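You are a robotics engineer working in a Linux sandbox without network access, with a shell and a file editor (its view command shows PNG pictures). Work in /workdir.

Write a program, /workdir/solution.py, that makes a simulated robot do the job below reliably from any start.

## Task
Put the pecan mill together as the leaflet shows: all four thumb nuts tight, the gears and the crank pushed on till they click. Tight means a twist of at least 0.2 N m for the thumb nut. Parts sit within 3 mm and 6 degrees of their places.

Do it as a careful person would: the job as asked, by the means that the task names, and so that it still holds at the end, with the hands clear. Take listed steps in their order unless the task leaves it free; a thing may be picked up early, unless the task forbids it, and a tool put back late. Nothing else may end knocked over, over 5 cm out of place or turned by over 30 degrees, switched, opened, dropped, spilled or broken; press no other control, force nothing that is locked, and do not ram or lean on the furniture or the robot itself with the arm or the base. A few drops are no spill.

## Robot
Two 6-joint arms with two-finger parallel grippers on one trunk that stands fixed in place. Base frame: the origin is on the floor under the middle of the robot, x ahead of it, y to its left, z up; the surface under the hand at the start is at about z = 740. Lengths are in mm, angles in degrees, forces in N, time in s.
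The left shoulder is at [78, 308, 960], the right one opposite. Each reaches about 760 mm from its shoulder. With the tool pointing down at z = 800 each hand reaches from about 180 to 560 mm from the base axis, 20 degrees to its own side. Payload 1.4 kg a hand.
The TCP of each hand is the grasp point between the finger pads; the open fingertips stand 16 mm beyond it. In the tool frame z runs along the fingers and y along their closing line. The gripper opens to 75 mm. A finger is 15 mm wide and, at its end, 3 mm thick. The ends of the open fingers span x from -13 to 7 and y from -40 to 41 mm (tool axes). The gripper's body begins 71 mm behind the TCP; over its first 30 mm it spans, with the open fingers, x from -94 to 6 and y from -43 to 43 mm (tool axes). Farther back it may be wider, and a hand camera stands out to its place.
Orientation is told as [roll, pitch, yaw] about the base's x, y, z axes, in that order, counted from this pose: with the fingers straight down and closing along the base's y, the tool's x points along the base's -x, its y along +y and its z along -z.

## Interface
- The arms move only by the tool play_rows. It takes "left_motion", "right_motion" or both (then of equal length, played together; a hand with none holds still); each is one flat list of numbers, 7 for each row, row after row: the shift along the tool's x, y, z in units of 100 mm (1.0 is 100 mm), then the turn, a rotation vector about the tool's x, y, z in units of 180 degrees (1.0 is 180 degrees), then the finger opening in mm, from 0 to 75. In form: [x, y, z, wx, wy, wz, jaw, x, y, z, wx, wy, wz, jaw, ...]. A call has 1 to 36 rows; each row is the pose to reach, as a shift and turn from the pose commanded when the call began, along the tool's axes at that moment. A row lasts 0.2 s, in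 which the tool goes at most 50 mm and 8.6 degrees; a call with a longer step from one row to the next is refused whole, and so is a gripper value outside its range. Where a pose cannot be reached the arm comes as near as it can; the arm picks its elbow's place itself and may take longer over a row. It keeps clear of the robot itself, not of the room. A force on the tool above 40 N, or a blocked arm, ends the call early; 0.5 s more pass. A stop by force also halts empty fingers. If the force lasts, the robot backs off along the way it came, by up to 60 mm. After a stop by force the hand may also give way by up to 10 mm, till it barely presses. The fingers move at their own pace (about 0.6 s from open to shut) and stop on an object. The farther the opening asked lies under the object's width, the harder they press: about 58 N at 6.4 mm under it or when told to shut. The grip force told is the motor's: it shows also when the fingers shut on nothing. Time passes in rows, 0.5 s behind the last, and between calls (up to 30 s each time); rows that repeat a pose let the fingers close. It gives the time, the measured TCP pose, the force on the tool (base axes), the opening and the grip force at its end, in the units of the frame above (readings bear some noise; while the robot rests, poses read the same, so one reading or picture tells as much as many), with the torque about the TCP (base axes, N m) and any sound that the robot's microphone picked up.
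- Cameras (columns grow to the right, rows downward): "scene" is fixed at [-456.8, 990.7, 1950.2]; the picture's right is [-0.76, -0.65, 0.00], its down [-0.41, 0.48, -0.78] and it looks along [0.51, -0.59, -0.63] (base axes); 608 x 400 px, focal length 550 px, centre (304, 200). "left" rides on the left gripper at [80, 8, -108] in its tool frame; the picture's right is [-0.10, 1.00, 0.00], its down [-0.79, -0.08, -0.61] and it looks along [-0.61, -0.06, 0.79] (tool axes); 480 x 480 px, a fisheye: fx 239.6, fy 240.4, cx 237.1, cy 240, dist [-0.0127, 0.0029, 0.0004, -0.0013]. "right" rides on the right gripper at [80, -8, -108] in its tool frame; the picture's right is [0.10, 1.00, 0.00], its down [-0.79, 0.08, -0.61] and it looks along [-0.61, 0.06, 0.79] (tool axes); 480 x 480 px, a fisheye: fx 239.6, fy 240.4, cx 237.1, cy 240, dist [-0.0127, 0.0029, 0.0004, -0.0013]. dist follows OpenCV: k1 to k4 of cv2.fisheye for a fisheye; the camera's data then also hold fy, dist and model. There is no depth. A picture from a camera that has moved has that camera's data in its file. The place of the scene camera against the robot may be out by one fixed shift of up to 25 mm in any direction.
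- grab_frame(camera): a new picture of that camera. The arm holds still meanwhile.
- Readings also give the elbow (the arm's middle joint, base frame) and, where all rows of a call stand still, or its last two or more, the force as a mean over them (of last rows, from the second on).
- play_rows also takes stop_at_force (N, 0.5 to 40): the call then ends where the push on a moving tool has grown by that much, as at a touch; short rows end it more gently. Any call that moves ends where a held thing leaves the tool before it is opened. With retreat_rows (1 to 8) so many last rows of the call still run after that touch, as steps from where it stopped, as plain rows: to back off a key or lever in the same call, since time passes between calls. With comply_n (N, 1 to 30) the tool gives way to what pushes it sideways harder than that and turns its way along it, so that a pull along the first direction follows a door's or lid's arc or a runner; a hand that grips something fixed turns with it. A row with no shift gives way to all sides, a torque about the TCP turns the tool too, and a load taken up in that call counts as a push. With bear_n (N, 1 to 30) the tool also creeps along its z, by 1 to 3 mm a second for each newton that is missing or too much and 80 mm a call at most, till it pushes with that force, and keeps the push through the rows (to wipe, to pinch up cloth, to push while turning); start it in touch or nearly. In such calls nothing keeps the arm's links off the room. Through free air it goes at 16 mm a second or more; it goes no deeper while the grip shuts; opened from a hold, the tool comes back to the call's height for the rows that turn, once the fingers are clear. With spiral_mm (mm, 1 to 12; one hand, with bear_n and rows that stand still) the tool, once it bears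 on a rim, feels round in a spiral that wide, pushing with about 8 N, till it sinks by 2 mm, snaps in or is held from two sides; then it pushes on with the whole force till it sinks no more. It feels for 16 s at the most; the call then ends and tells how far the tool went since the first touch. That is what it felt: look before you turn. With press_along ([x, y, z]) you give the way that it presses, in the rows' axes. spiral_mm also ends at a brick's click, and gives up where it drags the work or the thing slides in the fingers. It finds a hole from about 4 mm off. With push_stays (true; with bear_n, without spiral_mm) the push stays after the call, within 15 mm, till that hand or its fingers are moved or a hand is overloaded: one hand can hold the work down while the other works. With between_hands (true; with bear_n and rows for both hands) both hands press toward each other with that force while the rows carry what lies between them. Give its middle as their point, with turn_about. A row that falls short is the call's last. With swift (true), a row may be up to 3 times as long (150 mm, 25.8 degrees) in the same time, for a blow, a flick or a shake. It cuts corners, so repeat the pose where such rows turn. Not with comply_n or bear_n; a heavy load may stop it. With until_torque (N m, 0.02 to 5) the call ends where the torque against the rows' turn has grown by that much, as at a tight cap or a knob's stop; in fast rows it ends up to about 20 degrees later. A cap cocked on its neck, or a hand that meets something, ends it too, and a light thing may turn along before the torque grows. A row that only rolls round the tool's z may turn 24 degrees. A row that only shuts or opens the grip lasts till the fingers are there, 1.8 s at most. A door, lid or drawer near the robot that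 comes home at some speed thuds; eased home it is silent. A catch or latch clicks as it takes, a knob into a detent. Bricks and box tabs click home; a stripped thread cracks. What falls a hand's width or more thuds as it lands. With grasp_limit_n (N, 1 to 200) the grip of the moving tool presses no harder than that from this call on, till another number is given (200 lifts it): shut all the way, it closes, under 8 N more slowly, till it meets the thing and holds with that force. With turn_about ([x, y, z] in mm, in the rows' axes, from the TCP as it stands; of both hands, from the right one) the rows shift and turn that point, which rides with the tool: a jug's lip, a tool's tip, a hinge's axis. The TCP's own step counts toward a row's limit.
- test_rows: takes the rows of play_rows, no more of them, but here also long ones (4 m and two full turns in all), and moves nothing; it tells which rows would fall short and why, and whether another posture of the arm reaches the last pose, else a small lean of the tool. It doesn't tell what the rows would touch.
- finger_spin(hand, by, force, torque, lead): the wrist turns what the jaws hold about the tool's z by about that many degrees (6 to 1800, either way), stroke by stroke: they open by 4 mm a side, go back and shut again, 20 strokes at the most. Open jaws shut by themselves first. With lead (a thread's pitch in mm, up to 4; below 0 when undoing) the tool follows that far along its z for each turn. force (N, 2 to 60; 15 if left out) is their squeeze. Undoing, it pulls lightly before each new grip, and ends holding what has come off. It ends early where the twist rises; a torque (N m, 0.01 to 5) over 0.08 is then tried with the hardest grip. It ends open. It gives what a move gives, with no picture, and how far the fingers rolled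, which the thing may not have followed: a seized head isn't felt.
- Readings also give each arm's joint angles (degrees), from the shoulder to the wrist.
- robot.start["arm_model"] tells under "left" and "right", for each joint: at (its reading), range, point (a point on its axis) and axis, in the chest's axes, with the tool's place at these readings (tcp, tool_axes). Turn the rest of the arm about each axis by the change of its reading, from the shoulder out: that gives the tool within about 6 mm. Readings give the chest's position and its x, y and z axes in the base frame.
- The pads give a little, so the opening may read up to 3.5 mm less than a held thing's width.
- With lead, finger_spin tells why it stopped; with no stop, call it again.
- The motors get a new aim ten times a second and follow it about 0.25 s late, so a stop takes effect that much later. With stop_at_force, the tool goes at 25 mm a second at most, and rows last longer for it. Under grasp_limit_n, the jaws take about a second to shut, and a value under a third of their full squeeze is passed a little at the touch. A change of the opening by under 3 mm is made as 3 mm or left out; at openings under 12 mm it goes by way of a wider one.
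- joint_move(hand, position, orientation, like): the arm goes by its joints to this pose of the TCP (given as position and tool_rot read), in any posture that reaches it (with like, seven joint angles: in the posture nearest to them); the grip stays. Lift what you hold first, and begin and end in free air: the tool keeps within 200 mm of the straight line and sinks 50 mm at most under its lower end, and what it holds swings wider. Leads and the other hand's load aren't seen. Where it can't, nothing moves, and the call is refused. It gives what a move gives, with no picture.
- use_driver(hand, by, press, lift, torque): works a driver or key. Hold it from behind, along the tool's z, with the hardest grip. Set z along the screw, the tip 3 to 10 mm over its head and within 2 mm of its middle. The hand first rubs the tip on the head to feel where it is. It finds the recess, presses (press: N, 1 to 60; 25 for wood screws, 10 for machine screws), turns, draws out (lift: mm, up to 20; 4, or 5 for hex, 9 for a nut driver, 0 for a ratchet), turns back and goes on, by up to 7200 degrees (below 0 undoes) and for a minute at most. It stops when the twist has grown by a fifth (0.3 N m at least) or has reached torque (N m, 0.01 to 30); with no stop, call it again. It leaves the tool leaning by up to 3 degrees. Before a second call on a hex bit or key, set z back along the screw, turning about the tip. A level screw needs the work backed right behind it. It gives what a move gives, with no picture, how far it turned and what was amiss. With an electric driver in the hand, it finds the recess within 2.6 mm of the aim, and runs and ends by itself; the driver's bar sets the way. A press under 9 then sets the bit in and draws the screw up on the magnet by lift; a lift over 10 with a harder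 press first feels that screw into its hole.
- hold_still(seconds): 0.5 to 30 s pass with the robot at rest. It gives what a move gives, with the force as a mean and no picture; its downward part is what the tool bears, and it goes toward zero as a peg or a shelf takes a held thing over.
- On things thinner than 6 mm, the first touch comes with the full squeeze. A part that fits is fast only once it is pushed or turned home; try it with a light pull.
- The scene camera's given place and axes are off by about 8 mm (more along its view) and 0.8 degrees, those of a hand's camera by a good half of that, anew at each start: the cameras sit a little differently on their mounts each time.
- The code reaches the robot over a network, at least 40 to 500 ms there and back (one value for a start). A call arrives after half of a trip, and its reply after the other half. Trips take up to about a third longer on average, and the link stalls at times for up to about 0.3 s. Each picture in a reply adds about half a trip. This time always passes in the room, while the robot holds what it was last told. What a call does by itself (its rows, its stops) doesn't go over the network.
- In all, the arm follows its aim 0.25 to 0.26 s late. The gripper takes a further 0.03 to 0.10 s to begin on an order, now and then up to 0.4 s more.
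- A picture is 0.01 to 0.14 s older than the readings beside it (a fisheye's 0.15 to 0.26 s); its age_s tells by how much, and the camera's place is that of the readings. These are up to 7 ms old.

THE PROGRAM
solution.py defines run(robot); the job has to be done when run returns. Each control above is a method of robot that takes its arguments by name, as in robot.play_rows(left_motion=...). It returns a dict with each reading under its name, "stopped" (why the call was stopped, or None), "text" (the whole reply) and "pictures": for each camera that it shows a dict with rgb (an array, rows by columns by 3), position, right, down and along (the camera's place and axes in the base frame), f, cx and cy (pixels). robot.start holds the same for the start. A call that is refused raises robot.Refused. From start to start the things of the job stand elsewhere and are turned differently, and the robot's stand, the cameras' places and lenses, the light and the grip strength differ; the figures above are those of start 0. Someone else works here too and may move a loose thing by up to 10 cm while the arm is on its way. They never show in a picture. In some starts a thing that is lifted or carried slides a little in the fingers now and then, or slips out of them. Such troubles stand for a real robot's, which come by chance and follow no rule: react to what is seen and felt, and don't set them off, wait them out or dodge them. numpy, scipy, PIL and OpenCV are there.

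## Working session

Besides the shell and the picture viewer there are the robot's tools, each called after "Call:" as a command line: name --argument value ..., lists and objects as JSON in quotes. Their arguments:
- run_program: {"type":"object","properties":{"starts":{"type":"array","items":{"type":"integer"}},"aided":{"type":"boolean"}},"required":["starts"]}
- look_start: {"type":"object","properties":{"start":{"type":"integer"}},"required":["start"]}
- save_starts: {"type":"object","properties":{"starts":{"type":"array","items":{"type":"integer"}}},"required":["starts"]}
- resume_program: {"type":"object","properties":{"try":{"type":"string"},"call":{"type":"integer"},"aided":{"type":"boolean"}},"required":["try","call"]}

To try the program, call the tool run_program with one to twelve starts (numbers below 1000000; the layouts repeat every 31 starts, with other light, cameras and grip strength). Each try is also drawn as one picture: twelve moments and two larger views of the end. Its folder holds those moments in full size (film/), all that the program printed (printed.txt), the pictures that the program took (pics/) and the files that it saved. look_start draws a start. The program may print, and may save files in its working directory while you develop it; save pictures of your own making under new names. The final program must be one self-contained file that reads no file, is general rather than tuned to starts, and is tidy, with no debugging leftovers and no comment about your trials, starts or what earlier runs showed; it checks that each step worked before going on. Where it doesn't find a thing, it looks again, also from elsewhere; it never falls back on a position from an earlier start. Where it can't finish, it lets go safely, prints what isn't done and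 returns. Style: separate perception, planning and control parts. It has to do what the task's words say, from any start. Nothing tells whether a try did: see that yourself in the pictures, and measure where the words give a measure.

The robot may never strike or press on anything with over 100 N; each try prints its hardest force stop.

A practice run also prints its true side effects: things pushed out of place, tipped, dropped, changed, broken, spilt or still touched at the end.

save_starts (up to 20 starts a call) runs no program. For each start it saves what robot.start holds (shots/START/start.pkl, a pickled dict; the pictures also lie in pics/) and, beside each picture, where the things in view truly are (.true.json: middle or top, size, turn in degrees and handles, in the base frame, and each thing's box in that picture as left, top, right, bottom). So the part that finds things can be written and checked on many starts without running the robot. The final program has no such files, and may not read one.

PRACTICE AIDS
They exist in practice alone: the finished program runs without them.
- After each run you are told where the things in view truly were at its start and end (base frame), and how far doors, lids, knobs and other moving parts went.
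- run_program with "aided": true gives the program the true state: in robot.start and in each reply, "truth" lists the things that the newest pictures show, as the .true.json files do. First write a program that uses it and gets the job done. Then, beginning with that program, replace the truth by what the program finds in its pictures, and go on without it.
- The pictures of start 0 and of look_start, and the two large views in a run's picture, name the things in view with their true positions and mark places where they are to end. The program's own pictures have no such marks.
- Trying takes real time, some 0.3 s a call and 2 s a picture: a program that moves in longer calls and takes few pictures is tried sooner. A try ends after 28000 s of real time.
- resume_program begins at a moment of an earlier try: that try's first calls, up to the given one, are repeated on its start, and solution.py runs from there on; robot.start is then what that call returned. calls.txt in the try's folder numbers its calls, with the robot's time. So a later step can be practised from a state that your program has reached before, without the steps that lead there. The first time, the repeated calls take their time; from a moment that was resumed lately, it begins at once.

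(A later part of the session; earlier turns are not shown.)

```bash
    """Lays down what is still held, and takes the hands out of the way."""
    if holder(shop):
        set_aside(shop, holder(shop), shop.bench.mill, False)
    for hand in shop.hands:
        shop.park(hand)


def run(robot):
    shop, left = Shop(robot), list(steps())
    shop, left = dev_begin(robot, shop, left)  #D
    try:
        while left:
            dev_step(shop, left)  #D
            attempt(shop, *left[0][1:])
            left.pop(0)
    except Trouble as trouble:
        print(f"Giving up: {trouble}. Not done: {'; '.join(step[0] for step in left)}.")
    try:
        attempt(shop, clear_away)
    except Trouble as trouble:
        print(f"The hands are not clear: {trouble}.")
    if not left:
        print("The mill is put together.")
    dev_end(shop)  #D
E
python3 - <<'E'
p='/workdir/src/60_control.py'; s=open(p).read()
s=s.replace('''class Link:''','''class MillAstray(Trouble):
    """The mill does not show where it should."""


class PartAstray(Trouble):
    def __init__(self, part):
        super().__init__(f"the {part.kind.name} is not where it was")
        self.part = part


class Link:''')
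open(p,'w').write(s)
p='/workdir/src/64_handling.py'; s=open(p).read()
s=s.replace("def close_in(shop, pick, doubt, approach=None):","def close_in(shop, pick, doubt, approach=None, seat=None):").replace("shop.bench.things(part), doubt","shop.bench.things(part, seat), doubt")
open(p,'w').write(s)
p='/workdir/src/45_kit.py'; s=open(p).read()
s=s.replace("        self.stops = shift(","        self.twist = 9.0 if kind in (BLACK_GEAR, BRASS_GEAR) else 1.5  # degrees, to and fro, where it catches\n        self.stops = shift(")
open(p,'w').write(s)
p='/workdir/src/48_bench.py'; s=open(p).read()
s=s.replace("self.mill, self.seated, self.loose, self.cradles = mill, {}, [], []","self.mill, self.seated, self.loose, self.cradles, self.fixed = mill, {}, [], [], []")
open(p,'w').write(s)
p='/workdir/src/44_sights.py'; s=open(p).read()
s=s.replace("def least_seen(views, bench, count):","def least_seen(views, bench, count, around=None):").replace("The free spots within reach that","The free spots within reach, or round a spot, that")
s=s.replace("    taken = np.any([footprint(thing) for thing in things[:-1]], axis=0)\n","    near &= around is None or np.linalg.norm(CELLS - around[:2], axis=-1) < 170\n    taken = np.any([footprint(thing) for thing in things[:-1]], axis=0)\n")
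open(p,'w').write(s)
p='/workdir/src/54_millplan.py'; s=open(p).read()
s=s.replace('''def plan_shove(arms, bench):
    """A way for the mill to where the hands reach all its seats; it may also stay where it is."""
''','''def shove_along(way, in_the_way):
    swept = [footprint((BASE, a), (BASE, b)) for a, b in zip(way, way[1:])] + [footprint((LANE, way[-1]))]
    return Shove(way, in_the_way, np.any(swept, axis=0))


def plan_shove(arms, bench, goal=None):
    """A way for the mill to where the hands reach all its seats, to an earlier goal if it can be; it may also stay."""
    if goal is not None:
        far, wide = gap(bench.mill, goal)
        there = far < 14 and wide < 6 and within_reach(arms, bench.mill, 3.5)
        for covered in (bench.covered, bench.covered & False):
            for _, way, in_the_way in shoves(bench, np.array([bench.mill, goal][not there:]), covered):
                return shove_along(way, in_the_way)
''')
s=s.replace('''                swept = [footprint((BASE, a), (BASE, b)) for a, b in zip(way, way[1:])] + [footprint((LANE, way[-1]))]
                return Shove(way, in_the_way, np.any(swept, axis=0))
''','''                return shove_along(way, in_the_way)
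''')
s=s.replace("            if not hit & {0, 1}:\n","            if not hit & ({0, 1} | {2 + k for k, part in enumerate(bench.loose) if part in bench.fixed}):\n")
open(p,'w').write(s)
E
cat > dev/w.py <<'E'
# dev wrapper
import pickle,time,traceback,glob,io,sys
np.set_printoptions(precision=1,suppress=True,linewidth=250)
class DEV: calls=0; t=0; pics=0; shop=None; truth={}; resume=None; skip=(); aided=False; last=None
def count_call(reply):
    DEV.calls+=1
    if reply: DEV.t=reply['time']
def _f(x):
    if isinstance(x,(list,tuple)): return '['+' '.join(_f(y) for y in x)+']'
    if isinstance(x,np.ndarray): return '['+' '.join(f'{v:.1f}' for v in x.ravel())+']'
    return str(x)
def log(*a,trace=False):
    s=f'{DEV.t:5.0f} '+' '.join(_f(x) for x in a)
    if trace: s+=' @'+'>'.join(f.name for f in traceback.extract_tb(sys.exc_info()[2])[1:])
    open('log.txt','a').write(s+'\n')
def note(v,tag,*items):
    im=cv2.resize(np.clip(v.rgb[:,:,::-1]*1.15,0,255).astype(np.uint8),None,fx=2,fy=2,interpolation=cv2.INTER_CUBIC)
    for k,it in enumerate(items):
        p,t=visible_edges(v,it[0],it[1],it[2] if len(it)>2 else ())
        for u,w in (v.project(apply(it[1],p))+.5)*2-.5: cv2.circle(im,(int(u*8),int(w*8)),5,[(0,255,0),(255,255,0),(255,0,255)][k%3],-1,cv2.LINE_AA,3)
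    cv2.putText(im,f'{DEV.t:.0f} {tag}',(5,25),0,.8,(255,255,255),2); cv2.imwrite(f'n{DEV.t:04.0f}_{DEV.pics:03d}.jpg',im,[1,80]); DEV.pics+=1
def _truth(shop,names):
    if not DEV.aided: return []
    DEV.calls+=1; t=shop.link.robot.grab_frame(camera='scene')['truth']; t=t['things'] if isinstance(t,dict) else t
    return [x for x in t if any(n in x['name'] for n in names)]
def true_mill_now(shop): return [(t['centre'],t['yaw'],t['tilt']) for t in _truth(shop,['mill frame'])]
def true_seat(shop,seat,stop):
    T=_truth(shop,['mill frame',seat.kind.name]); f=[t for t in T if 'frame' in t['name']]
    if not f: return ''
    W=flat_pose(*f[0]['centre'][:2],f[0]['yaw'],740)@shift(0,4,0); want=apply(stop,seat.kind.shape.centre)
    c=[(apply(inv(W),t['centre']),round(wrap(t['yaw']-f[0]['yaw'])),t['tilt'],t['foot_top_z']) for t in T if t is not f[0]]
    return ['TRUE',min(c,key=lambda c:np.linalg.norm(c[0]-want))] if c else ''
def true_nut(shop,seat): return true_seat(shop,seat,seat.place)
def _named():
    G=globals(); N={n:v for n,v in G.items() if isinstance(v,(Kind,Seat,Shape))}
    for k,s in enumerate(LEAFLET): N[f'L{k}']=s
    for n,v in list(N.items()):
        if isinstance(v,Kind): N[n+'.shape']=v.shape
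    N.update({n:v for n,v in G.items() if isinstance(v,type)and v.__module__==Kind.__module__}); return N
def _save(shop,k):
    ids={id(v):n for n,v in _named().items()}; ids[id(shop.link.robot)]='robot'
    class P(pickle.Pickler):
        def persistent_id(s,o): return ids.get(id(o))
    r=shop.link.reply; shop.link.reply={k:v for k,v in r.items() if k not in('pictures','truth')}
    import zlib; b=io.BytesIO(); P(b).dump((shop,DEV.calls)); open(f'state{k:02d}.z','wb').write(zlib.compress(b.getvalue(),1)); shop.link.reply=r
def _load(robot,fn):
    import zlib; N=_named(); N['robot']=robot
    class U(pickle.Unpickler):
        def persistent_load(s,n): return N[n]
    return U(io.BytesIO(zlib.decompress(open(fn,'rb').read()))).load()
def dev_begin(robot,shop,left):
    DEV.aided='truth' in robot.start; DEV.n=len(left)
    if DEV.resume:
        run_,k=DEV.resume; shop,DEV.calls=_load(robot,glob.glob(f'/workdir/runs/{run_}*/state{k:02d}.z')[0]); left=left[k:]
    return shop,left
def dev_step(shop,left):
    while left[0][1].__name__ in DEV.skip and len(left)>1: left.pop(0)
    k=DEV.n-len(left); log('STEP',k,left[0][0],'calls',DEV.calls,'cpu',round(time.process_time()))
    if k: _save(shop,k)
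    if k==getattr(DEV,'until',99): dev_end(shop); raise Trouble('dev stop')
def dev_end(shop):
    import resource; log('END cpu',round(time.process_time()),'MB',resource.getrusage(0).ru_maxrss//1024)
_Shop=Shop; _run=run
def run(robot):
    global Shop
    if DEV.resume:
        i=Shop.__init__; Shop.__init__=lambda s,r:None
    try: _run(robot)
    except Exception: log('CRASH',traceback.format_exc()); print(traceback.format_exc()[-600:])
E
cat > mk.sh <<'E'
#!/bin/bash
# usage: mk.sh            -> final solution.py (debug lines stripped)
#        mk.sh w 'stmt'   -> dev build with dev/w.py and extra statements
cd /workdir
if [ $# = 0 ]; then (for f in src/*.py; do grep -v '  #D$' $f; echo; echo; done) | python3 -c "import sys;print(sys.stdin.read().rstrip())" > solution.py
else (for f in src/*.py; do cat $f; echo; echo; done; cat dev/$1.py; echo "$2") > solution.py; fi
python3 -m py_compile solution.py
E
echo "def note(*a,**k): pass
def log(*a,**k): pass
def count_call(*a): pass" >> dev/lib.py
python3 -m pyflakes --version; ./mk.sh w && python3 -c "import solution"; head -5 runs/032_start82/calls.txt
```

```text
1 2.9 s play_rows
2 7.0 s play_rows
3 10.3 s play_rows
4 13.2 s play_rows
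5 14.4 s play_rows
python3.13: No module named pyflakes
```

```bash
cd /workdir; ls; wc -l src/*; cat mk.sh; cat dev/w.py
```

```text
__pycache__
data
dev
loc.py
mk.sh
mont.py
pics
runs
shots
solution.py
src
src_old
start0
tab.py
tab2.py
v
    11 src/00_head.py
    88 src/10_geometry.py
   117 src/20_shapes.py
   107 src/25_parts.py
   226 src/30_vision.py
   193 src/40_arms.py
    71 src/42_bench.py
   206 src/43_finder.py
    83 src/44_sights.py
   145 src/45_kit.py
    81 src/48_bench.py
   113 src/50_planning.py
   246 src/52_transfer.py
   133 src/54_millplan.py
   184 src/60_control.py
   157 src/62_shop.py
   154 src/64_handling.py
   290 src/66_fitting.py
    74 src/70_job.py
  2679 total
#!/bin/bash
# usage: mk.sh            -> final solution.py (debug lines stripped)
#        mk.sh w 'stmt'   -> dev build with dev/w.py and extra statements
cd /workdir
if [ $# = 0 ]; then (for f in src/*.py; do grep -v '  #D$' $f; echo; echo; done) | python3 -c "import sys;print(sys.stdin.read().rstrip())" > solution.py
else (for f in src/*.py; do cat $f; echo; echo; done; cat dev/$1.py; echo "$2") > solution.py; fi
python3 -m py_compile solution.py
# dev wrapper
import pickle,time,traceback,glob,io,sys
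np.set_printoptions(precision=1,suppress=True,linewidth=250)
class DEV: calls=0; t=0; pics=0; shop=None; truth={}; resume=None; skip=(); aided=False; last=None
def count_call(reply):
    DEV.calls+=1
    if reply: DEV.t=reply['time']
def _f(x):
    if isinstance(x,(list,tuple)): return '['+' '.join(_f(y) for y in x)+']'
    if isinstance(x,np.ndarray): return '['+' '.join(f'{v:.1f}' for v in x.ravel())+']'
    return str(x)
def log(*a,trace=False):
    s=f'{DEV.t:5.0f} '+' '.join(_f(x) for x in a)
    if trace: s+=' @'+'>'.join(f.name for f in traceback.extract_tb(sys.exc_info()[2])[1:])
    open('log.txt','a').write(s+'\n')
def note(v,tag,*items):
    im=cv2.resize(np.clip(v.rgb[:,:,::-1]*1.15,0,255).astype(np.uint8),None,fx=2,fy=2,interpolation=cv2.INTER_CUBIC)
    for k,it in enumerate(items):
        p,t=visible_edges(v,it[0],it[1],it[2] if len(it)>2 else ())
        for u,w in (v.project(apply(it[1],p))+.5)*2-.5: cv2.circle(im,(int(u*8),int(w*8)),5,[(0,255,0),(255,255,0),(255,0,255)][k%3],-1,cv2.LINE_AA,3)
    cv2.putText(im,f'{DEV.t:.0f} {tag}',(5,25),0,.8,(255,255,255),2); cv2.imwrite(f'n{DEV.t:04.0f}_{DEV.pics:03d}.jpg',im,[1,80]); DEV.pics+=1
def _truth(shop,names):
    if not DEV.aided: return []
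    DEV.calls+=1; t=shop.link.robot.grab_frame(camera='scene')['truth']; t=t['things'] if isinstance(t,dict) else t
    return [x for x in t if any(n in x['name'] for n in names)]
def true_mill_now(shop): return [(t['centre'],t['yaw'],t['tilt']) for t in _truth(shop,['mill frame'])]
def true_seat(shop,seat,stop):
    T=_truth(shop,['mill frame',seat.kind.name]); f=[t for t in T if 'frame' in t['name']]
    if not f: return ''
    W=flat_pose(*f[0]['centre'][:2],f[0]['yaw'],740)@shift(0,4,0); want=apply(stop,seat.kind.shape.centre)
    c=[(apply(inv(W),t['centre']),round(wrap(t['yaw']-f[0]['yaw'])),t['tilt'],t['foot_top_z']) for t in T if t is not f[0]]
    return ['TRUE',min(c,key=lambda c:np.linalg.norm(c[0]-want))] if c else ''
def true_nut(shop,seat): return true_seat(shop,seat,seat.place)
def _named():
    G=globals(); N={n:v for n,v in G.items() if isinstance(v,(Kind,Seat,Shape))}
    for k,s in enumerate(LEAFLET): N[f'L{k}']=s
    for n,v in list(N.items()):
        if isinstance(v,Kind): N[n+'.shape']=v.shape
    N.update({n:v for n,v in G.items() if isinstance(v,type)and v.__module__==Kind.__module__}); return N
def _save(shop,k):
    ids={id(v):n for n,v in _named().items()}; ids[id(shop.link.robot)]='robot'
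    class P(pickle.Pickler):
        def persistent_id(s,o): return ids.get(id(o))
    r=shop.link.reply; shop.link.reply={k:v for k,v in r.items() if k not in('pictures','truth')}
    import zlib; b=io.BytesIO(); P(b).dump((shop,DEV.calls)); open(f'state{k:02d}.z','wb').write(zlib.compress(b.getvalue(),1)); shop.link.reply=r
def _load(robot,fn):
    import zlib; N=_named(); N['robot']=robot
    class U(pickle.Unpickler):
        def persistent_load(s,n): return N[n]
    return U(io.BytesIO(zlib.decompress(open(fn,'rb').read()))).load()
def dev_begin(robot,shop,left):
    DEV.aided='truth' in robot.start; DEV.n=len(left)
    if DEV.resume:
        run_,k=DEV.resume; shop,DEV.calls=_load(robot,glob.glob(f'/workdir/runs/{run_}*/state{k:02d}.z')[0]); left=left[k:]
    return shop,left
def dev_step(shop,left):
    while left[0][1].__name__ in DEV.skip and len(left)>1: left.pop(0)
    k=DEV.n-len(left); log('STEP',k,left[0][0],'calls',DEV.calls,'cpu',round(time.process_time()))
    if k: _save(shop,k)
    if k==getattr(DEV,'until',99): dev_end(shop); raise Trouble('dev stop')
def dev_end(shop):
    import resource; log('END cpu',round(time.process_time()),'MB',resource.getrusage(0).ru_maxrss//1024)
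_Shop=Shop; _run=run
def run(robot):
    global Shop
    if DEV.resume:
        i=Shop.__init__; Shop.__init__=lambda s,r:None
    try: _run(robot)
    except Exception: log('CRASH',traceback.format_exc()); print(traceback.format_exc()[-600:])
```

```bash
cd /workdir; cat src/60_control.py src/62_shop.py
```

```text
# ---------------------------------------------------------------- control: one arm

STIFFNESS = np.array([80.0, 80.0, 80.0, 10.0, 10.0, 10.0])  # N m a radian
FRICTION = np.array([0.22, 0.7, 0.42, 0.45, 0.45, 0.45])  # degrees by which each joint trails its aim


class Trouble(Exception):
    """A step has not worked out."""


class Stopped(Trouble):
    """The robot has ended a move early."""


class MillAstray(Trouble):
    """The mill does not show where it should."""


class PartAstray(Trouble):
    def __init__(self, part):
        super().__init__(f"the {part.kind.name} is not where it was")
        self.part = part


class Link:
    """The robot, with its newest readings and the sounds that it has heard."""

    def __init__(self, robot):
        self.robot, self.reply, self.heard = robot, robot.start, ""

    def play(self, **arguments):
        self.reply = self.robot.play_rows(**arguments)
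        self.heard += "".join(line for line in self.reply["text"].splitlines() if "heard" in line)
        count_call(self.reply)  #D
        return self.reply["stopped"] or ("out of reach" in self.reply["text"] and "out of reach")

    def picture(self, camera):
        count_call(None)  #D
        return self.robot.grab_frame(camera=camera)["pictures"][camera]


class Hand:
    """One arm and its gripper. Poses are true ones; `aim` is what the soft joints were last told."""

    def __init__(self, link, name):
        self.link, self.name, self.side, self.jaw, self.hold = link, name, SIDES[name], OPEN, None
        self.aim, self.goal, self.trim = self.joints, self.joints, np.zeros(6)
        self.arm = Arm(self.side, inv(self.read_pose) @ camera_pose(link.reply["pictures"][name]))

    def read(self, what):
        return np.array(self.link.reply[f"{self.name}_{what}"], float)

    @property
    def read_pose(self):
        rotation = Rotation.from_euler("xyz", self.read("tool_rot"), degrees=True).as_matrix()
        return pose(self.read("position"), rotation * (-1, 1, -1))

    @property
    def joints(self):
        told = np.delete(self.read("joint angles"), 2)
        return told + np.clip(np.nan_to_num(solve(self.side, self.read_pose) - told), -0.05, 0.05)

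    @property
    def tool(self):
        return self.arm.tool(self.joints)

    @property
    def width(self):
        return float(self.read("grip_width"))

    def twist(self, axis):
        """The torque that the hand bears about the z axis of a pose."""
        lever = (self.tool - axis)[:3, 3] / 1000
        return (self.read("wrist_torque") + np.cross(lever, self.read("force"))) @ axis[:3, 2]

    def rows(self, aims, jaws):
        here = inv(chain(self.side, self.aim)[1])
        steps = pose_step(here @ chain(self.side, np.array(aims))[1])
        return np.c_[steps / (100, 100, 100, 180, 180, 180), jaws].ravel().tolist()

    def fine_steps(self, aims, last, millimetres=48.0, degrees=8.4):
        """For each aim the steps through joint space, each short enough for a row, that lead to it."""
        steps = []
        for aim in aims:
            for count in range(1, 200):
                way = last + np.linspace(0, 1, count + 1)[:, None] * (aim - last)
                tools = chain(self.side, way)[1]
                far, wide = gap(tools[:-1], tools[1:])
                if far.max() < millimetres and wide.max() < degrees:
                    break
            steps.append(way[1:])
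            last = aim
        return steps

    def play(self, aims, jaw=None):
        """Runs through joint aims, with one opening for all or for each."""
        steps = self.fine_steps(np.clip(aims, LIMITS[:, 0], LIMITS[:, 1]), self.aim)
        jaws = np.broadcast_to(np.clip(self.jaw if jaw is None else jaw, 0, OPEN), len(steps))
        aims, jaws = np.vstack(steps), np.repeat(jaws, [len(s) for s in steps])
        for k in range(0, len(aims), 36):
            rows = slice(k, k + 36)
            stop = self.link.play(**{f"{self.name}_motion": self.rows(aims[rows], jaws[rows])})
            self.aim, self.jaw = aims[rows][-1], float(jaws[rows][-1])
            if stop:
                self.aim = self.goal = self.joints
                raise Stopped(f"the {self.name} arm stopped: {stop}")

    def straining(self, joints, force, torque=(0, 0, 0)):
        """The aim at which the arm bears its load at a joint position, and exerts a force and a torque."""
        if np.isnan(joints).any():
            raise Trouble(f"the {self.name} arm is too short")
        weight, centre = self.hold.load if self.hold else (0.0, np.zeros(3))
        lever = chain(self.side, joints)[1][:3, :3] @ centre / 1000
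        wrench = np.r_[force + weight * Z, torque + np.cross(lever, weight * Z)]
        return joints + self.trim + np.degrees(jacobian(self.side, joints).T @ wrench / STIFFNESS)

    def follow(self, way, force=(0, 0, 0), jaw=None):
        """Runs through joint positions, aiming beyond each by the joints' friction."""
        aims, at, lead = [], self.joints, np.zeros(6)
        for joints in way:
            moving = abs(joints - at) > 0.08
            at, lead = np.where(moving, joints, at), np.where(moving, np.sign(joints - at) * FRICTION, lead)
            aims.append(self.straining(joints, force) + lead)
        self.goal = np.array(way[-1])
        self.play(aims, jaw)

    def travel(self, waypoints, jaw=None):
        """Goes through joint waypoints, slowing down at the end."""
        self.trim = np.zeros(6)
        way = list(np.vstack(self.fine_steps(waypoints, self.goal, 35, 6.5)))
        last = way[-2] if len(way) > 1 else self.goal
        self.follow(way[:-1] + [last + (way[-1] - last) * s for s in (0.55, 0.8, 0.93, 1.0)], jaw=jaw)

    def glide(self, *tools, pace=4.0, **options):
        """Moves the tool straight through poses, so many mm a row."""
        way = []
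        for start, end in zip([self.arm.tool(self.goal), *tools], tools):
            far, wide = gap(start, end)
            way += [blend(start, end, s) for s in np.linspace(0, 1, int(max(far, 2 * wide) / pace) + 2)[1:]]
        self.follow(self.arm.joints(np.array(way + way[-1:])), **options)

    def arrive(self, tool, way_in, within=0.8):
        """Comes to a pose along a short way, again and again, trimming the aim by what it misses."""
        across = np.eye(3) - 0.75 * np.outer(unit(way_in), unit(way_in))
        for _ in range(4):
            self.glide(shift(*-way_in) @ tool, tool, pace=3)
            if np.linalg.norm(across @ (self.tool - tool)[:3, 3]) < within:
                break
            self.trim = self.trim + 0.8 * np.clip(self.goal - self.joints, -1.5, 1.5)

    def lean(self, tool, force, torque=(0, 0, 0)):
        """Builds up a push at a pose."""
        goal = self.arm.joints(tool)
        last, aim, self.goal = self.aim, self.straining(goal, force, torque), goal
        self.play([last + (aim - last) * min(1, k / 4) for k in range(1, 7)])

    def relax(self):
        """Stops pushing, where the hand is."""
        self.trim = np.zeros(6)
        self.lean(self.tool, np.zeros(3))

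    def grip(self, jaw):
        self.play([self.aim] * 2, jaw)

    def withdraw(self, distance=50.0):
        """Draws back along the fingers, as far as the arm allows."""
        tools = backed(self.arm.tool(self.goal)[None], np.linspace(0, distance, 11))[0]
        self.glide(tools[max(np.cumprod(leeway(self.arm.joints(tools)) > 0).sum() - 1, 0)], pace=6)

    def look(self):
        return View(self.link.picture(self.name), self.arm, self.width)


class Hold:
    """A part in a hand: the grip as it was meant, as it was taken, and as the newest picture shows it."""

    def __init__(self, arm, part, grip, miss):
        self.arm, self.part, self.kind, self.meant = arm, part, part.kind, grip
        self.taken = grip.tool @ step_pose(miss * (1, 0, 1, 0, 1, 0))  # shutting fingers centre a part and square it
        self.grip, self.cost, self.match = grip._replace(tool=self.taken), 0.0, 0.75

    @property
    def load(self):
        return self.kind.weight, apply(inv(self.grip.tool), self.kind.shape.centre)
# ---------------------------------------------------------------- control: getting about and looking round

UNKNOWN = [(ROBOT, np.eye(4)), (Shape([box((-500, 1500), (-900, 900), (700, OVERHEAD - 30))]), np.eye(4))]
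SLIM = 4.0  # the opening at which the fingers hide the least


class Shop:
    """Both hands, and what they know of the bench."""

    def __init__(self, robot):
        self.link = Link(robot)
        self.hands = [Hand(self.link, name) for name in SIDES]
        self.arms = [hand.arm for hand in self.hands]
        self.calibration, self.bench = Calibration(self.arms), None

    def hand(self, arm):
        return self.hands[self.arms.index(arm)]

    def other(self, hand):
        return self.hands[hand is self.hands[0]]

    def lacking(self):
        return self.bench.lacking(*[hand.hold for hand in self.hands if hand.hold])

    @staticmethod
    def balls(hand, jaw=0.0):
        """Balls round a hand and what it holds, in tool axes."""
        held = [carried(inv(hand.hold.grip.tool), hand.hold.kind.balls)] if hand.hold else []
        return np.vstack([hand_balls(round(max(jaw, hand.width))), *held])

    def body(self, hand):
        """A hand with its arm as an obstacle to the other."""
        return Balls(np.vstack([carried(hand.tool, self.balls(hand)), arm_balls(hand.side, hand.joints)])), np.eye(4)

    def go(self, hand, goal, jaw=None):
        """Takes a hand round all that is known to a pose or to joint angles."""
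        goal = hand.arm.joints(goal) if goal.ndim == 2 else goal
        obstacles = (self.bench.obstacles() if self.bench else UNKNOWN) + [self.body(self.other(hand))]
        for clutter in (self.bench.clutter if self.bench else [], []) if leeway(goal) > -1 else ():
            way = route(hand.arm, hand.goal, goal, self.balls(hand, jaw or 0), obstacles + clutter)
            if way:
                return hand.travel(way, jaw)
        raise Trouble(f"the {hand.name} hand finds no way")

    def park(self, hand):
        if abs(hand.goal - PARK).max() > 5:
            self.go(hand, PARK)

    def call(self, arm):
        """The hand of an arm, with the other one out of its way."""
        hand = self.hand(arm)
        self.park(self.other(hand))
        return hand

    def gaze(self, hand, spot, count):
        """Up to so many pictures of a spot, from unlike sides."""
        choices = lookouts(hand.arm, spot, (250, 300, 360), TABLE + 120 if self.bench else OVERHEAD)
        if self.bench and len(choices):
            tools = hand.arm.tool(choices)
            clear = np.isfinite(strain(hand.arm, tools[:, None], OPEN, self.bench.obstacles() + self.bench.clutter, 4.0))
            clear &= clearance(carried(tools, hand_balls(OPEN)), self.bench.obstacles() + self.bench.clutter) > 25
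            for shape, place in self.bench.things():
                target = apply(inv(place), [spot])
                if shape.depth(target)[0] > 5 and shape.radius > 50 and gap(place, self.bench.mill)[0] > (spot[2] > TABLE + 80) * 300 - 1:
                    clear[clear] = [not shape.hides(target, eye, 4.0)[0] for eye in (inv(place) @ tools[clear] @ hand.arm.mount)[:, :3, 3]]
            choices = choices[clear]
        views = []
        for joints in spread_out(choices, SURVEY, min(count, len(choices))):
            self.go(self.call(hand.arm), joints, SLIM)
            views.append(hand.look())
        return views

    def gaze_near(self, spot, count):
        """Pictures of a spot by the free hand that is nearer to it, and by the other if these are too few."""
        views = []
        for hand in sorted(self.hands, key=lambda hand: -hand.side * spot[1]):
            if not hand.hold and len(views) < count:
                views += self.gaze(hand, spot, count - len(views))
        return views

    def overview(self):
        views = []
        for hand in self.hands:
            if not hand.hold:
                for joints in SURVEY:
                    self.go(self.call(hand.arm), joints, SLIM)
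                    views.append(hand.look())
        return views

    def fit_mounts(self, start):
        """Finds how the cameras sit on the hands."""
        views = []
        for hand in self.hands:
            own = [View(start["pictures"][hand.name], hand.arm, hand.width)]
            hand.travel([PARK], OPEN)
            own.append(hand.look())
            hand.arm.mount = inv(max((fit_mount(view) for view in own), key=lambda fit: fit.score).place)
            views += own
        return views

    def locate_mill(self, views):
        """Finds the frame from closer pictures of where some pictures show red. These are added to them."""
        for count in (4, 7):
            spot = spot_mill(views)[0]
            close = [view for hand in self.hands if not hand.hold for view in self.gaze(hand, spot + 90 * Z, count)]
            views += close
            mill = find_mill(close, spot, self.calibration) if close else None
            if mill:
                return mill
        raise Trouble("the mill's frame is not to be found")

    def survey(self):
        """Finds the frame, the parts and the free room on the bench."""
        views = self.fit_mounts(self.link.robot.start) + self.overview()
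        mill = self.locate_mill(views)
        finds, doubtful = take_stock(views, KIT, Bench(mill.place), self.calibration)
        places = settle(finds, self.calibration)
        self.bench = Bench(mill.place)
        for find, place in zip(finds, places):
            self.bench.add(find.kind, place)
        log("stock", self.bench.mill[:2, 3], round(yaw_of(self.bench.mill)), "lacking", [k.name for k in self.lacking()], [a.errors for a in self.arms])  #D
        self.chart(views)
        if self.lacking():
            self.search(doubtful, views)
            self.chart(views)

    def chart(self, views):
        self.bench.chart(bare_share(views, self.bench.things() + [(CHEST, np.eye(4))]) > 0.5)

    def search(self, spots, views=None):
        """Looks for the lacking parts: at some spots, and then wherever the pictures show the least."""
        views, around = ([], spots[0] if spots else None) if views is None else (views, None)
        for attempt in range(4):
            if attempt == 2 and around is not None or not (spots or views):
                views, around = views + self.overview(), None
            if attempt or around is None:
                spots = spots[:2] + list(least_seen(views, self.bench, 2, around))
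            for spot in spots:
                views += self.gaze_near(np.r_[spot[:2], TABLE + 10], 3)
            finds, spots = take_stock(views, self.lacking(), self.bench, self.calibration, around)
            for find in finds:
                self.bench.add(find.kind, find.place)
            log("search", attempt, len(views), [(f.kind.name, f.place[:3, 3].round(), round(f.score, 2)) for f in finds], "doubtful", np.round(spots))  #D
            if not self.lacking():
                return

    def look_at_mill(self, hand, view, sideways=3.0, yaw=1.0):
        """The mill's place as a hand sees it from where it is, which is what counts for that hand's next moves."""
        held = [(hand.hold.kind.shape, hand.tool @ inv(hand.hold.grip.tool))] if hand.hold else []
        mill, match = sight_mill(view, self.bench, self.calibration, held, sideways, yaw)
        log("  mill", hand.name, round(match, 2), pose_step(inv(self.bench.mill) @ mill))  #D
        if match < 0.4:
            raise MillAstray("the mill is not where it was")
        far, wide = gap(upright(mill), self.bench.mill)
        if far > 6 or wide > 2.5:
            self.bench.mill = upright(mill)
        return mill
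```

```bash
cd /workdir; cat src/64_handling.py src/70_job.py
```

```text
# ---------------------------------------------------------------- control: picking up, laying down, handing over

def has_hold(hand, width):
    return max(0.6, width - 5.5) < hand.width < width + 3.5


def check_hold(hand, view):
    """Measures how a part sits in the fingers. True if it has slid in them."""
    hold = hand.hold
    if not has_hold(hand, hold.grip.width):
        raise Trouble(f"the {hold.kind.name} is no longer in the {hand.name} hand")
    tool, match, slid = sight_held(view, hold.kind, hold.taken, hold.match)
    log("  held", round(match, 2), "SLID" * slid, pose_step(inv(hold.taken) @ tool), "w", hand.width)  #D
    if slid or match < 0.5: note(view, f"held {match:.2f}", (hold.kind.shape, inv(tool @ hand.arm.mount), [view.hand]))  #D
    hold.grip, hold.match = hold.grip._replace(tool=tool), match
    if slid:
        hold.taken = tool
    return slid


def close_in(shop, pick, doubt, approach=None, seat=None):
    """Brings the open fingers round a part, looking twice on the way, and shuts them."""
    hand, part, planned = shop.hand(pick.arm), pick.part, pick.part.place
    relative = inv(planned) @ pick.place @ pick.grip.tool
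    approach = -55 * (planned @ relative)[:3, 2] if approach is None else approach
    shop.go(hand, shift(*approach) @ planned @ relative, pick.jaw)
    for share, pace in ((0.25, 8), (0, 3)):
        view = hand.look()
        seen, match = sight_part(view, part.kind, part.place, shop.bench.things(part, seat), doubt + shop.calibration.doubt(view, part.place))
        log("  see", part.kind.name, round(match, 2), pose_step(inv(part.place) @ seen))  #D
        if match < (0.85 if share else 0.7):
            raise PartAstray(part)
        part.place = seen
        if part in shop.bench.loose and gap(planned, seen)[0] > 12:
            raise Trouble(f"the {part.kind.name} lies a little elsewhere")
        hand.glide(shift(*share * approach) @ seen @ relative, pace=pace)
    miss = pose_step(inv(part.place @ relative) @ hand.tool)
    hand.grip(0)
    log("  shut", miss, "w", hand.width)  #D
    if not has_hold(hand, pick.grip.width):
        hand.grip(pick.jaw)
        hand.glide(shift(*approach) @ hand.tool)
        raise PartAstray(part)
    hand.hold = Hold(hand.arm, part, pick.grip, miss)
    return hand


def take(shop, pick):
    """Picks a part up from the bench."""
    log("take", pick.part.kind.name, pick.part.place[:3, 3].round(), pick.arm.side, "cost", round(pick.cost, 1), "jaw", pick.jaw, "z", (pick.place @ pick.grip.tool)[:3, 2])  #D
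    shop.call(pick.arm)
    hand = close_in(shop, pick, bench_doubt(pick.part.place, 6, pick.part.kind.lift, 4))
    shop.bench.loose.remove(pick.part)
    hand.glide(shift(z=40) @ hand.arm.tool(hand.goal), pace=6)
    check_hold(hand, hand.look())
    return hand


def let_go(hand, slack=SEAT_SLACK + 2):
    """Opens the fingers where they are, without a jerk."""
    width, hand.hold = hand.hold.grip.width, None
    hand.relax()
    hand.grip(min(OPEN, width + slack))


def lay_down(shop, hand, place):
    log("lay", hand.hold.kind.name, place[:3, 3].round())  #D
    hold = hand.hold
    shop.go(hand, shift(z=40) @ place @ hold.grip.tool)
    if check_hold(hand, hand.look()):
        raise Trouble(f"the {hold.kind.name} has slid in the fingers")
    hand.glide(shift(z=4) @ place @ hold.grip.tool)
    hand.glide(shift(z=-1) @ place @ hold.grip.tool, pace=1.5, force=-1.2 * Z)
    log("  down", pose_step(inv(place) @ hand.tool @ inv(hold.grip.tool)))  #D
    let_go(hand, PICK_SLACK)
    hold.part.place = place
    shop.bench.loose.append(hold.part)
    hand.withdraw(55)


def hand_over(shop, giver, put):
    log("hand over", giver.hold.kind.name, "to grip", put.taker.grip.width)  #D
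    shop.go(giver, put.place @ giver.hold.grip.tool)
    if check_hold(giver, giver.look()):
        raise Trouble(f"the {giver.hold.kind.name} has slid in the fingers")
    part = giver.hold.part
    part.place = giver.tool @ inv(giver.hold.grip.tool)
    pick = put.taker._replace(part=part, place=part.place @ inv(put.place) @ put.taker.place)
    taker = close_in(shop, pick, spread(3, 3, 3, 2, 2, 2))
    taker.relax()
    let_go(giver, 8)
    giver.withdraw()
    shop.park(giver)
    check_hold(taker, taker.look())


def holder(shop):
    return next((hand for hand in shop.hands if hand.hold), None)


def set_aside(shop, hand, mill, kept_free):
    """Lays a held part down where it is out of the way."""
    put = plan_aside(shop.arms, shop.bench, [hand.hold], mill, kept_free, -1.0)
    if not put.hold:
        raise Trouble(f"there is no room for the {hand.hold.kind.name}")
    lay_down(shop, hand, put.place)


def move_aside(shop, part, mill, kept_free):
    """Moves a loose part out of the way, if a hand can. The mill is to stand at a place."""
    for clutter in (shop.bench.clutter, []):
        holds = any_picks(shop.arms, part, shop.bench.obstacles(part) + clutter)
        put = plan_aside(shop.arms, shop.bench, holds, mill, kept_free) if holds else NO_PUT
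        if put.hold:
            set_aside(shop, take(shop, put.hold), mill, kept_free)
            return True
    return False


def regrasp(shop, hand, seat):
    bench = shop.bench
    onward = seat_costs(shop.arms, seat, bench.mill, bench.obstacles())
    for clutter in (bench.clutter, []):
        put = plan_regrasp(shop.arms, bench, [hand.hold], onward, bench.obstacles() + clutter, -1.0)
        if put.hold:
            return hand_over(shop, hand, put) if put.taker else lay_down(shop, hand, put.place)
    raise Trouble(f"the {seat.kind.name} cannot be taken anew")


def fetch(shop, seat):
    """Gets a part into a hand with a grip that can seat it. Gives the hand, and the part's place in the mill's axes."""
    bench = shop.bench
    for _ in range(10):
        hand = holder(shop)
        if hand and hand.hold.kind is not seat.kind:
            set_aside(shop, hand, bench.mill, footprint((LANE, bench.mill)))
        elif hand:
            stop = best_stop(hand.hold, seat, bench)
            if stop is not None:
                return hand, stop
            regrasp(shop, hand, seat)
        elif not any(part.kind is seat.kind for part in bench.loose):
            shop.search([])
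            if seat.kind in shop.lacking():
                raise Trouble(f"the {seat.kind.name} is not to be found")
        elif pick := plan_fetch(shop.arms, bench, seat):
            take(shop, pick)
        else:
            blocker = find_blocker(shop.arms, bench, seat)
            near = [(Shape([barrel(110, (0, 1))]), upright(part.place)) for part in bench.loose if part.kind is seat.kind]
            kept_free = np.any([footprint(thing) for thing in near + [(LANE, bench.mill)]], axis=0)
            if not (blocker and move_aside(shop, blocker, bench.mill, kept_free)):
                raise Trouble(f"no hand can bring the {seat.kind.name} to its place")
    raise Trouble(f"no good grip on the {seat.kind.name} is to be had")
# ---------------------------------------------------------------- the job

def recover(shop, trouble):
    """Brings the hands and what is known of the bench in order again after a step has gone wrong."""
    spots = []
    if isinstance(trouble, PartAstray) and trouble.part in shop.bench.loose:
        shop.bench.loose.remove(trouble.part)
        spots.append(trouble.part.place[:3, 3])
    for hand in shop.hands:
        if hand.hold and not has_hold(hand, hand.hold.grip.width):
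            spots.append(hand.tool[:3, 3])
            hand.hold = None
        if not hand.hold and abs(hand.goal - PARK).max() > 5:
            if hand.jaw == 0:
                hand.grip(hand.width + 12)
            hand.withdraw(30)
    if isinstance(trouble, MillAstray):
        shop.bench.mill = shop.locate_mill(shop.gaze_near(shop.bench.mill[:3, 3] + 90 * Z, 3)).place
    if spots:
        shop.search(spots)


def attempt(shop, step, *arguments):
    """Does a step, and tries again when it goes wrong."""
    trouble = None
    for _ in range(6):
        try:
            if trouble and shop.bench:
                recover(shop, trouble)
            return step(shop, *arguments)
        except Trouble as new:
            trouble = new
            print(f"Trying again: {trouble}.")
            log("TROUBLE", trouble, trace=True)  #D
    raise trouble


def steps():
    """The job's steps in the leaflet's order, each with what it is called."""
    yield "finding the parts", Shop.survey
    yield "standing the frame within reach", stand_mill
    for seat in LEAFLET:
        yield f"putting the {seat.kind.name} in", put_in, BOX_START if seat is BOX_SEAT else seat
        if seat is BOX_SEAT:
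            yield "sliding the catch box home", slide_box_home
        if seat in NUT_SEATS:
            yield "tightening the thumb nut", screw_down, seat


def clear_away(shop):
    """Lays down what is still held, and takes the hands out of the way."""
    if holder(shop):
        set_aside(shop, holder(shop), shop.bench.mill, False)
    for hand in shop.hands:
        shop.park(hand)


def run(robot):
    shop, left = Shop(robot), list(steps())
    shop, left = dev_begin(robot, shop, left)  #D
    try:
        while left:
            dev_step(shop, left)  #D
            attempt(shop, *left[0][1:])
            left.pop(0)
    except Trouble as trouble:
        print(f"Giving up: {trouble}. Not done: {'; '.join(step[0] for step in left)}.")
    try:
        attempt(shop, clear_away)
    except Trouble as trouble:
        print(f"The hands are not clear: {trouble}.")
    if not left:
        print("The mill is put together.")
    dev_end(shop)  #D
```

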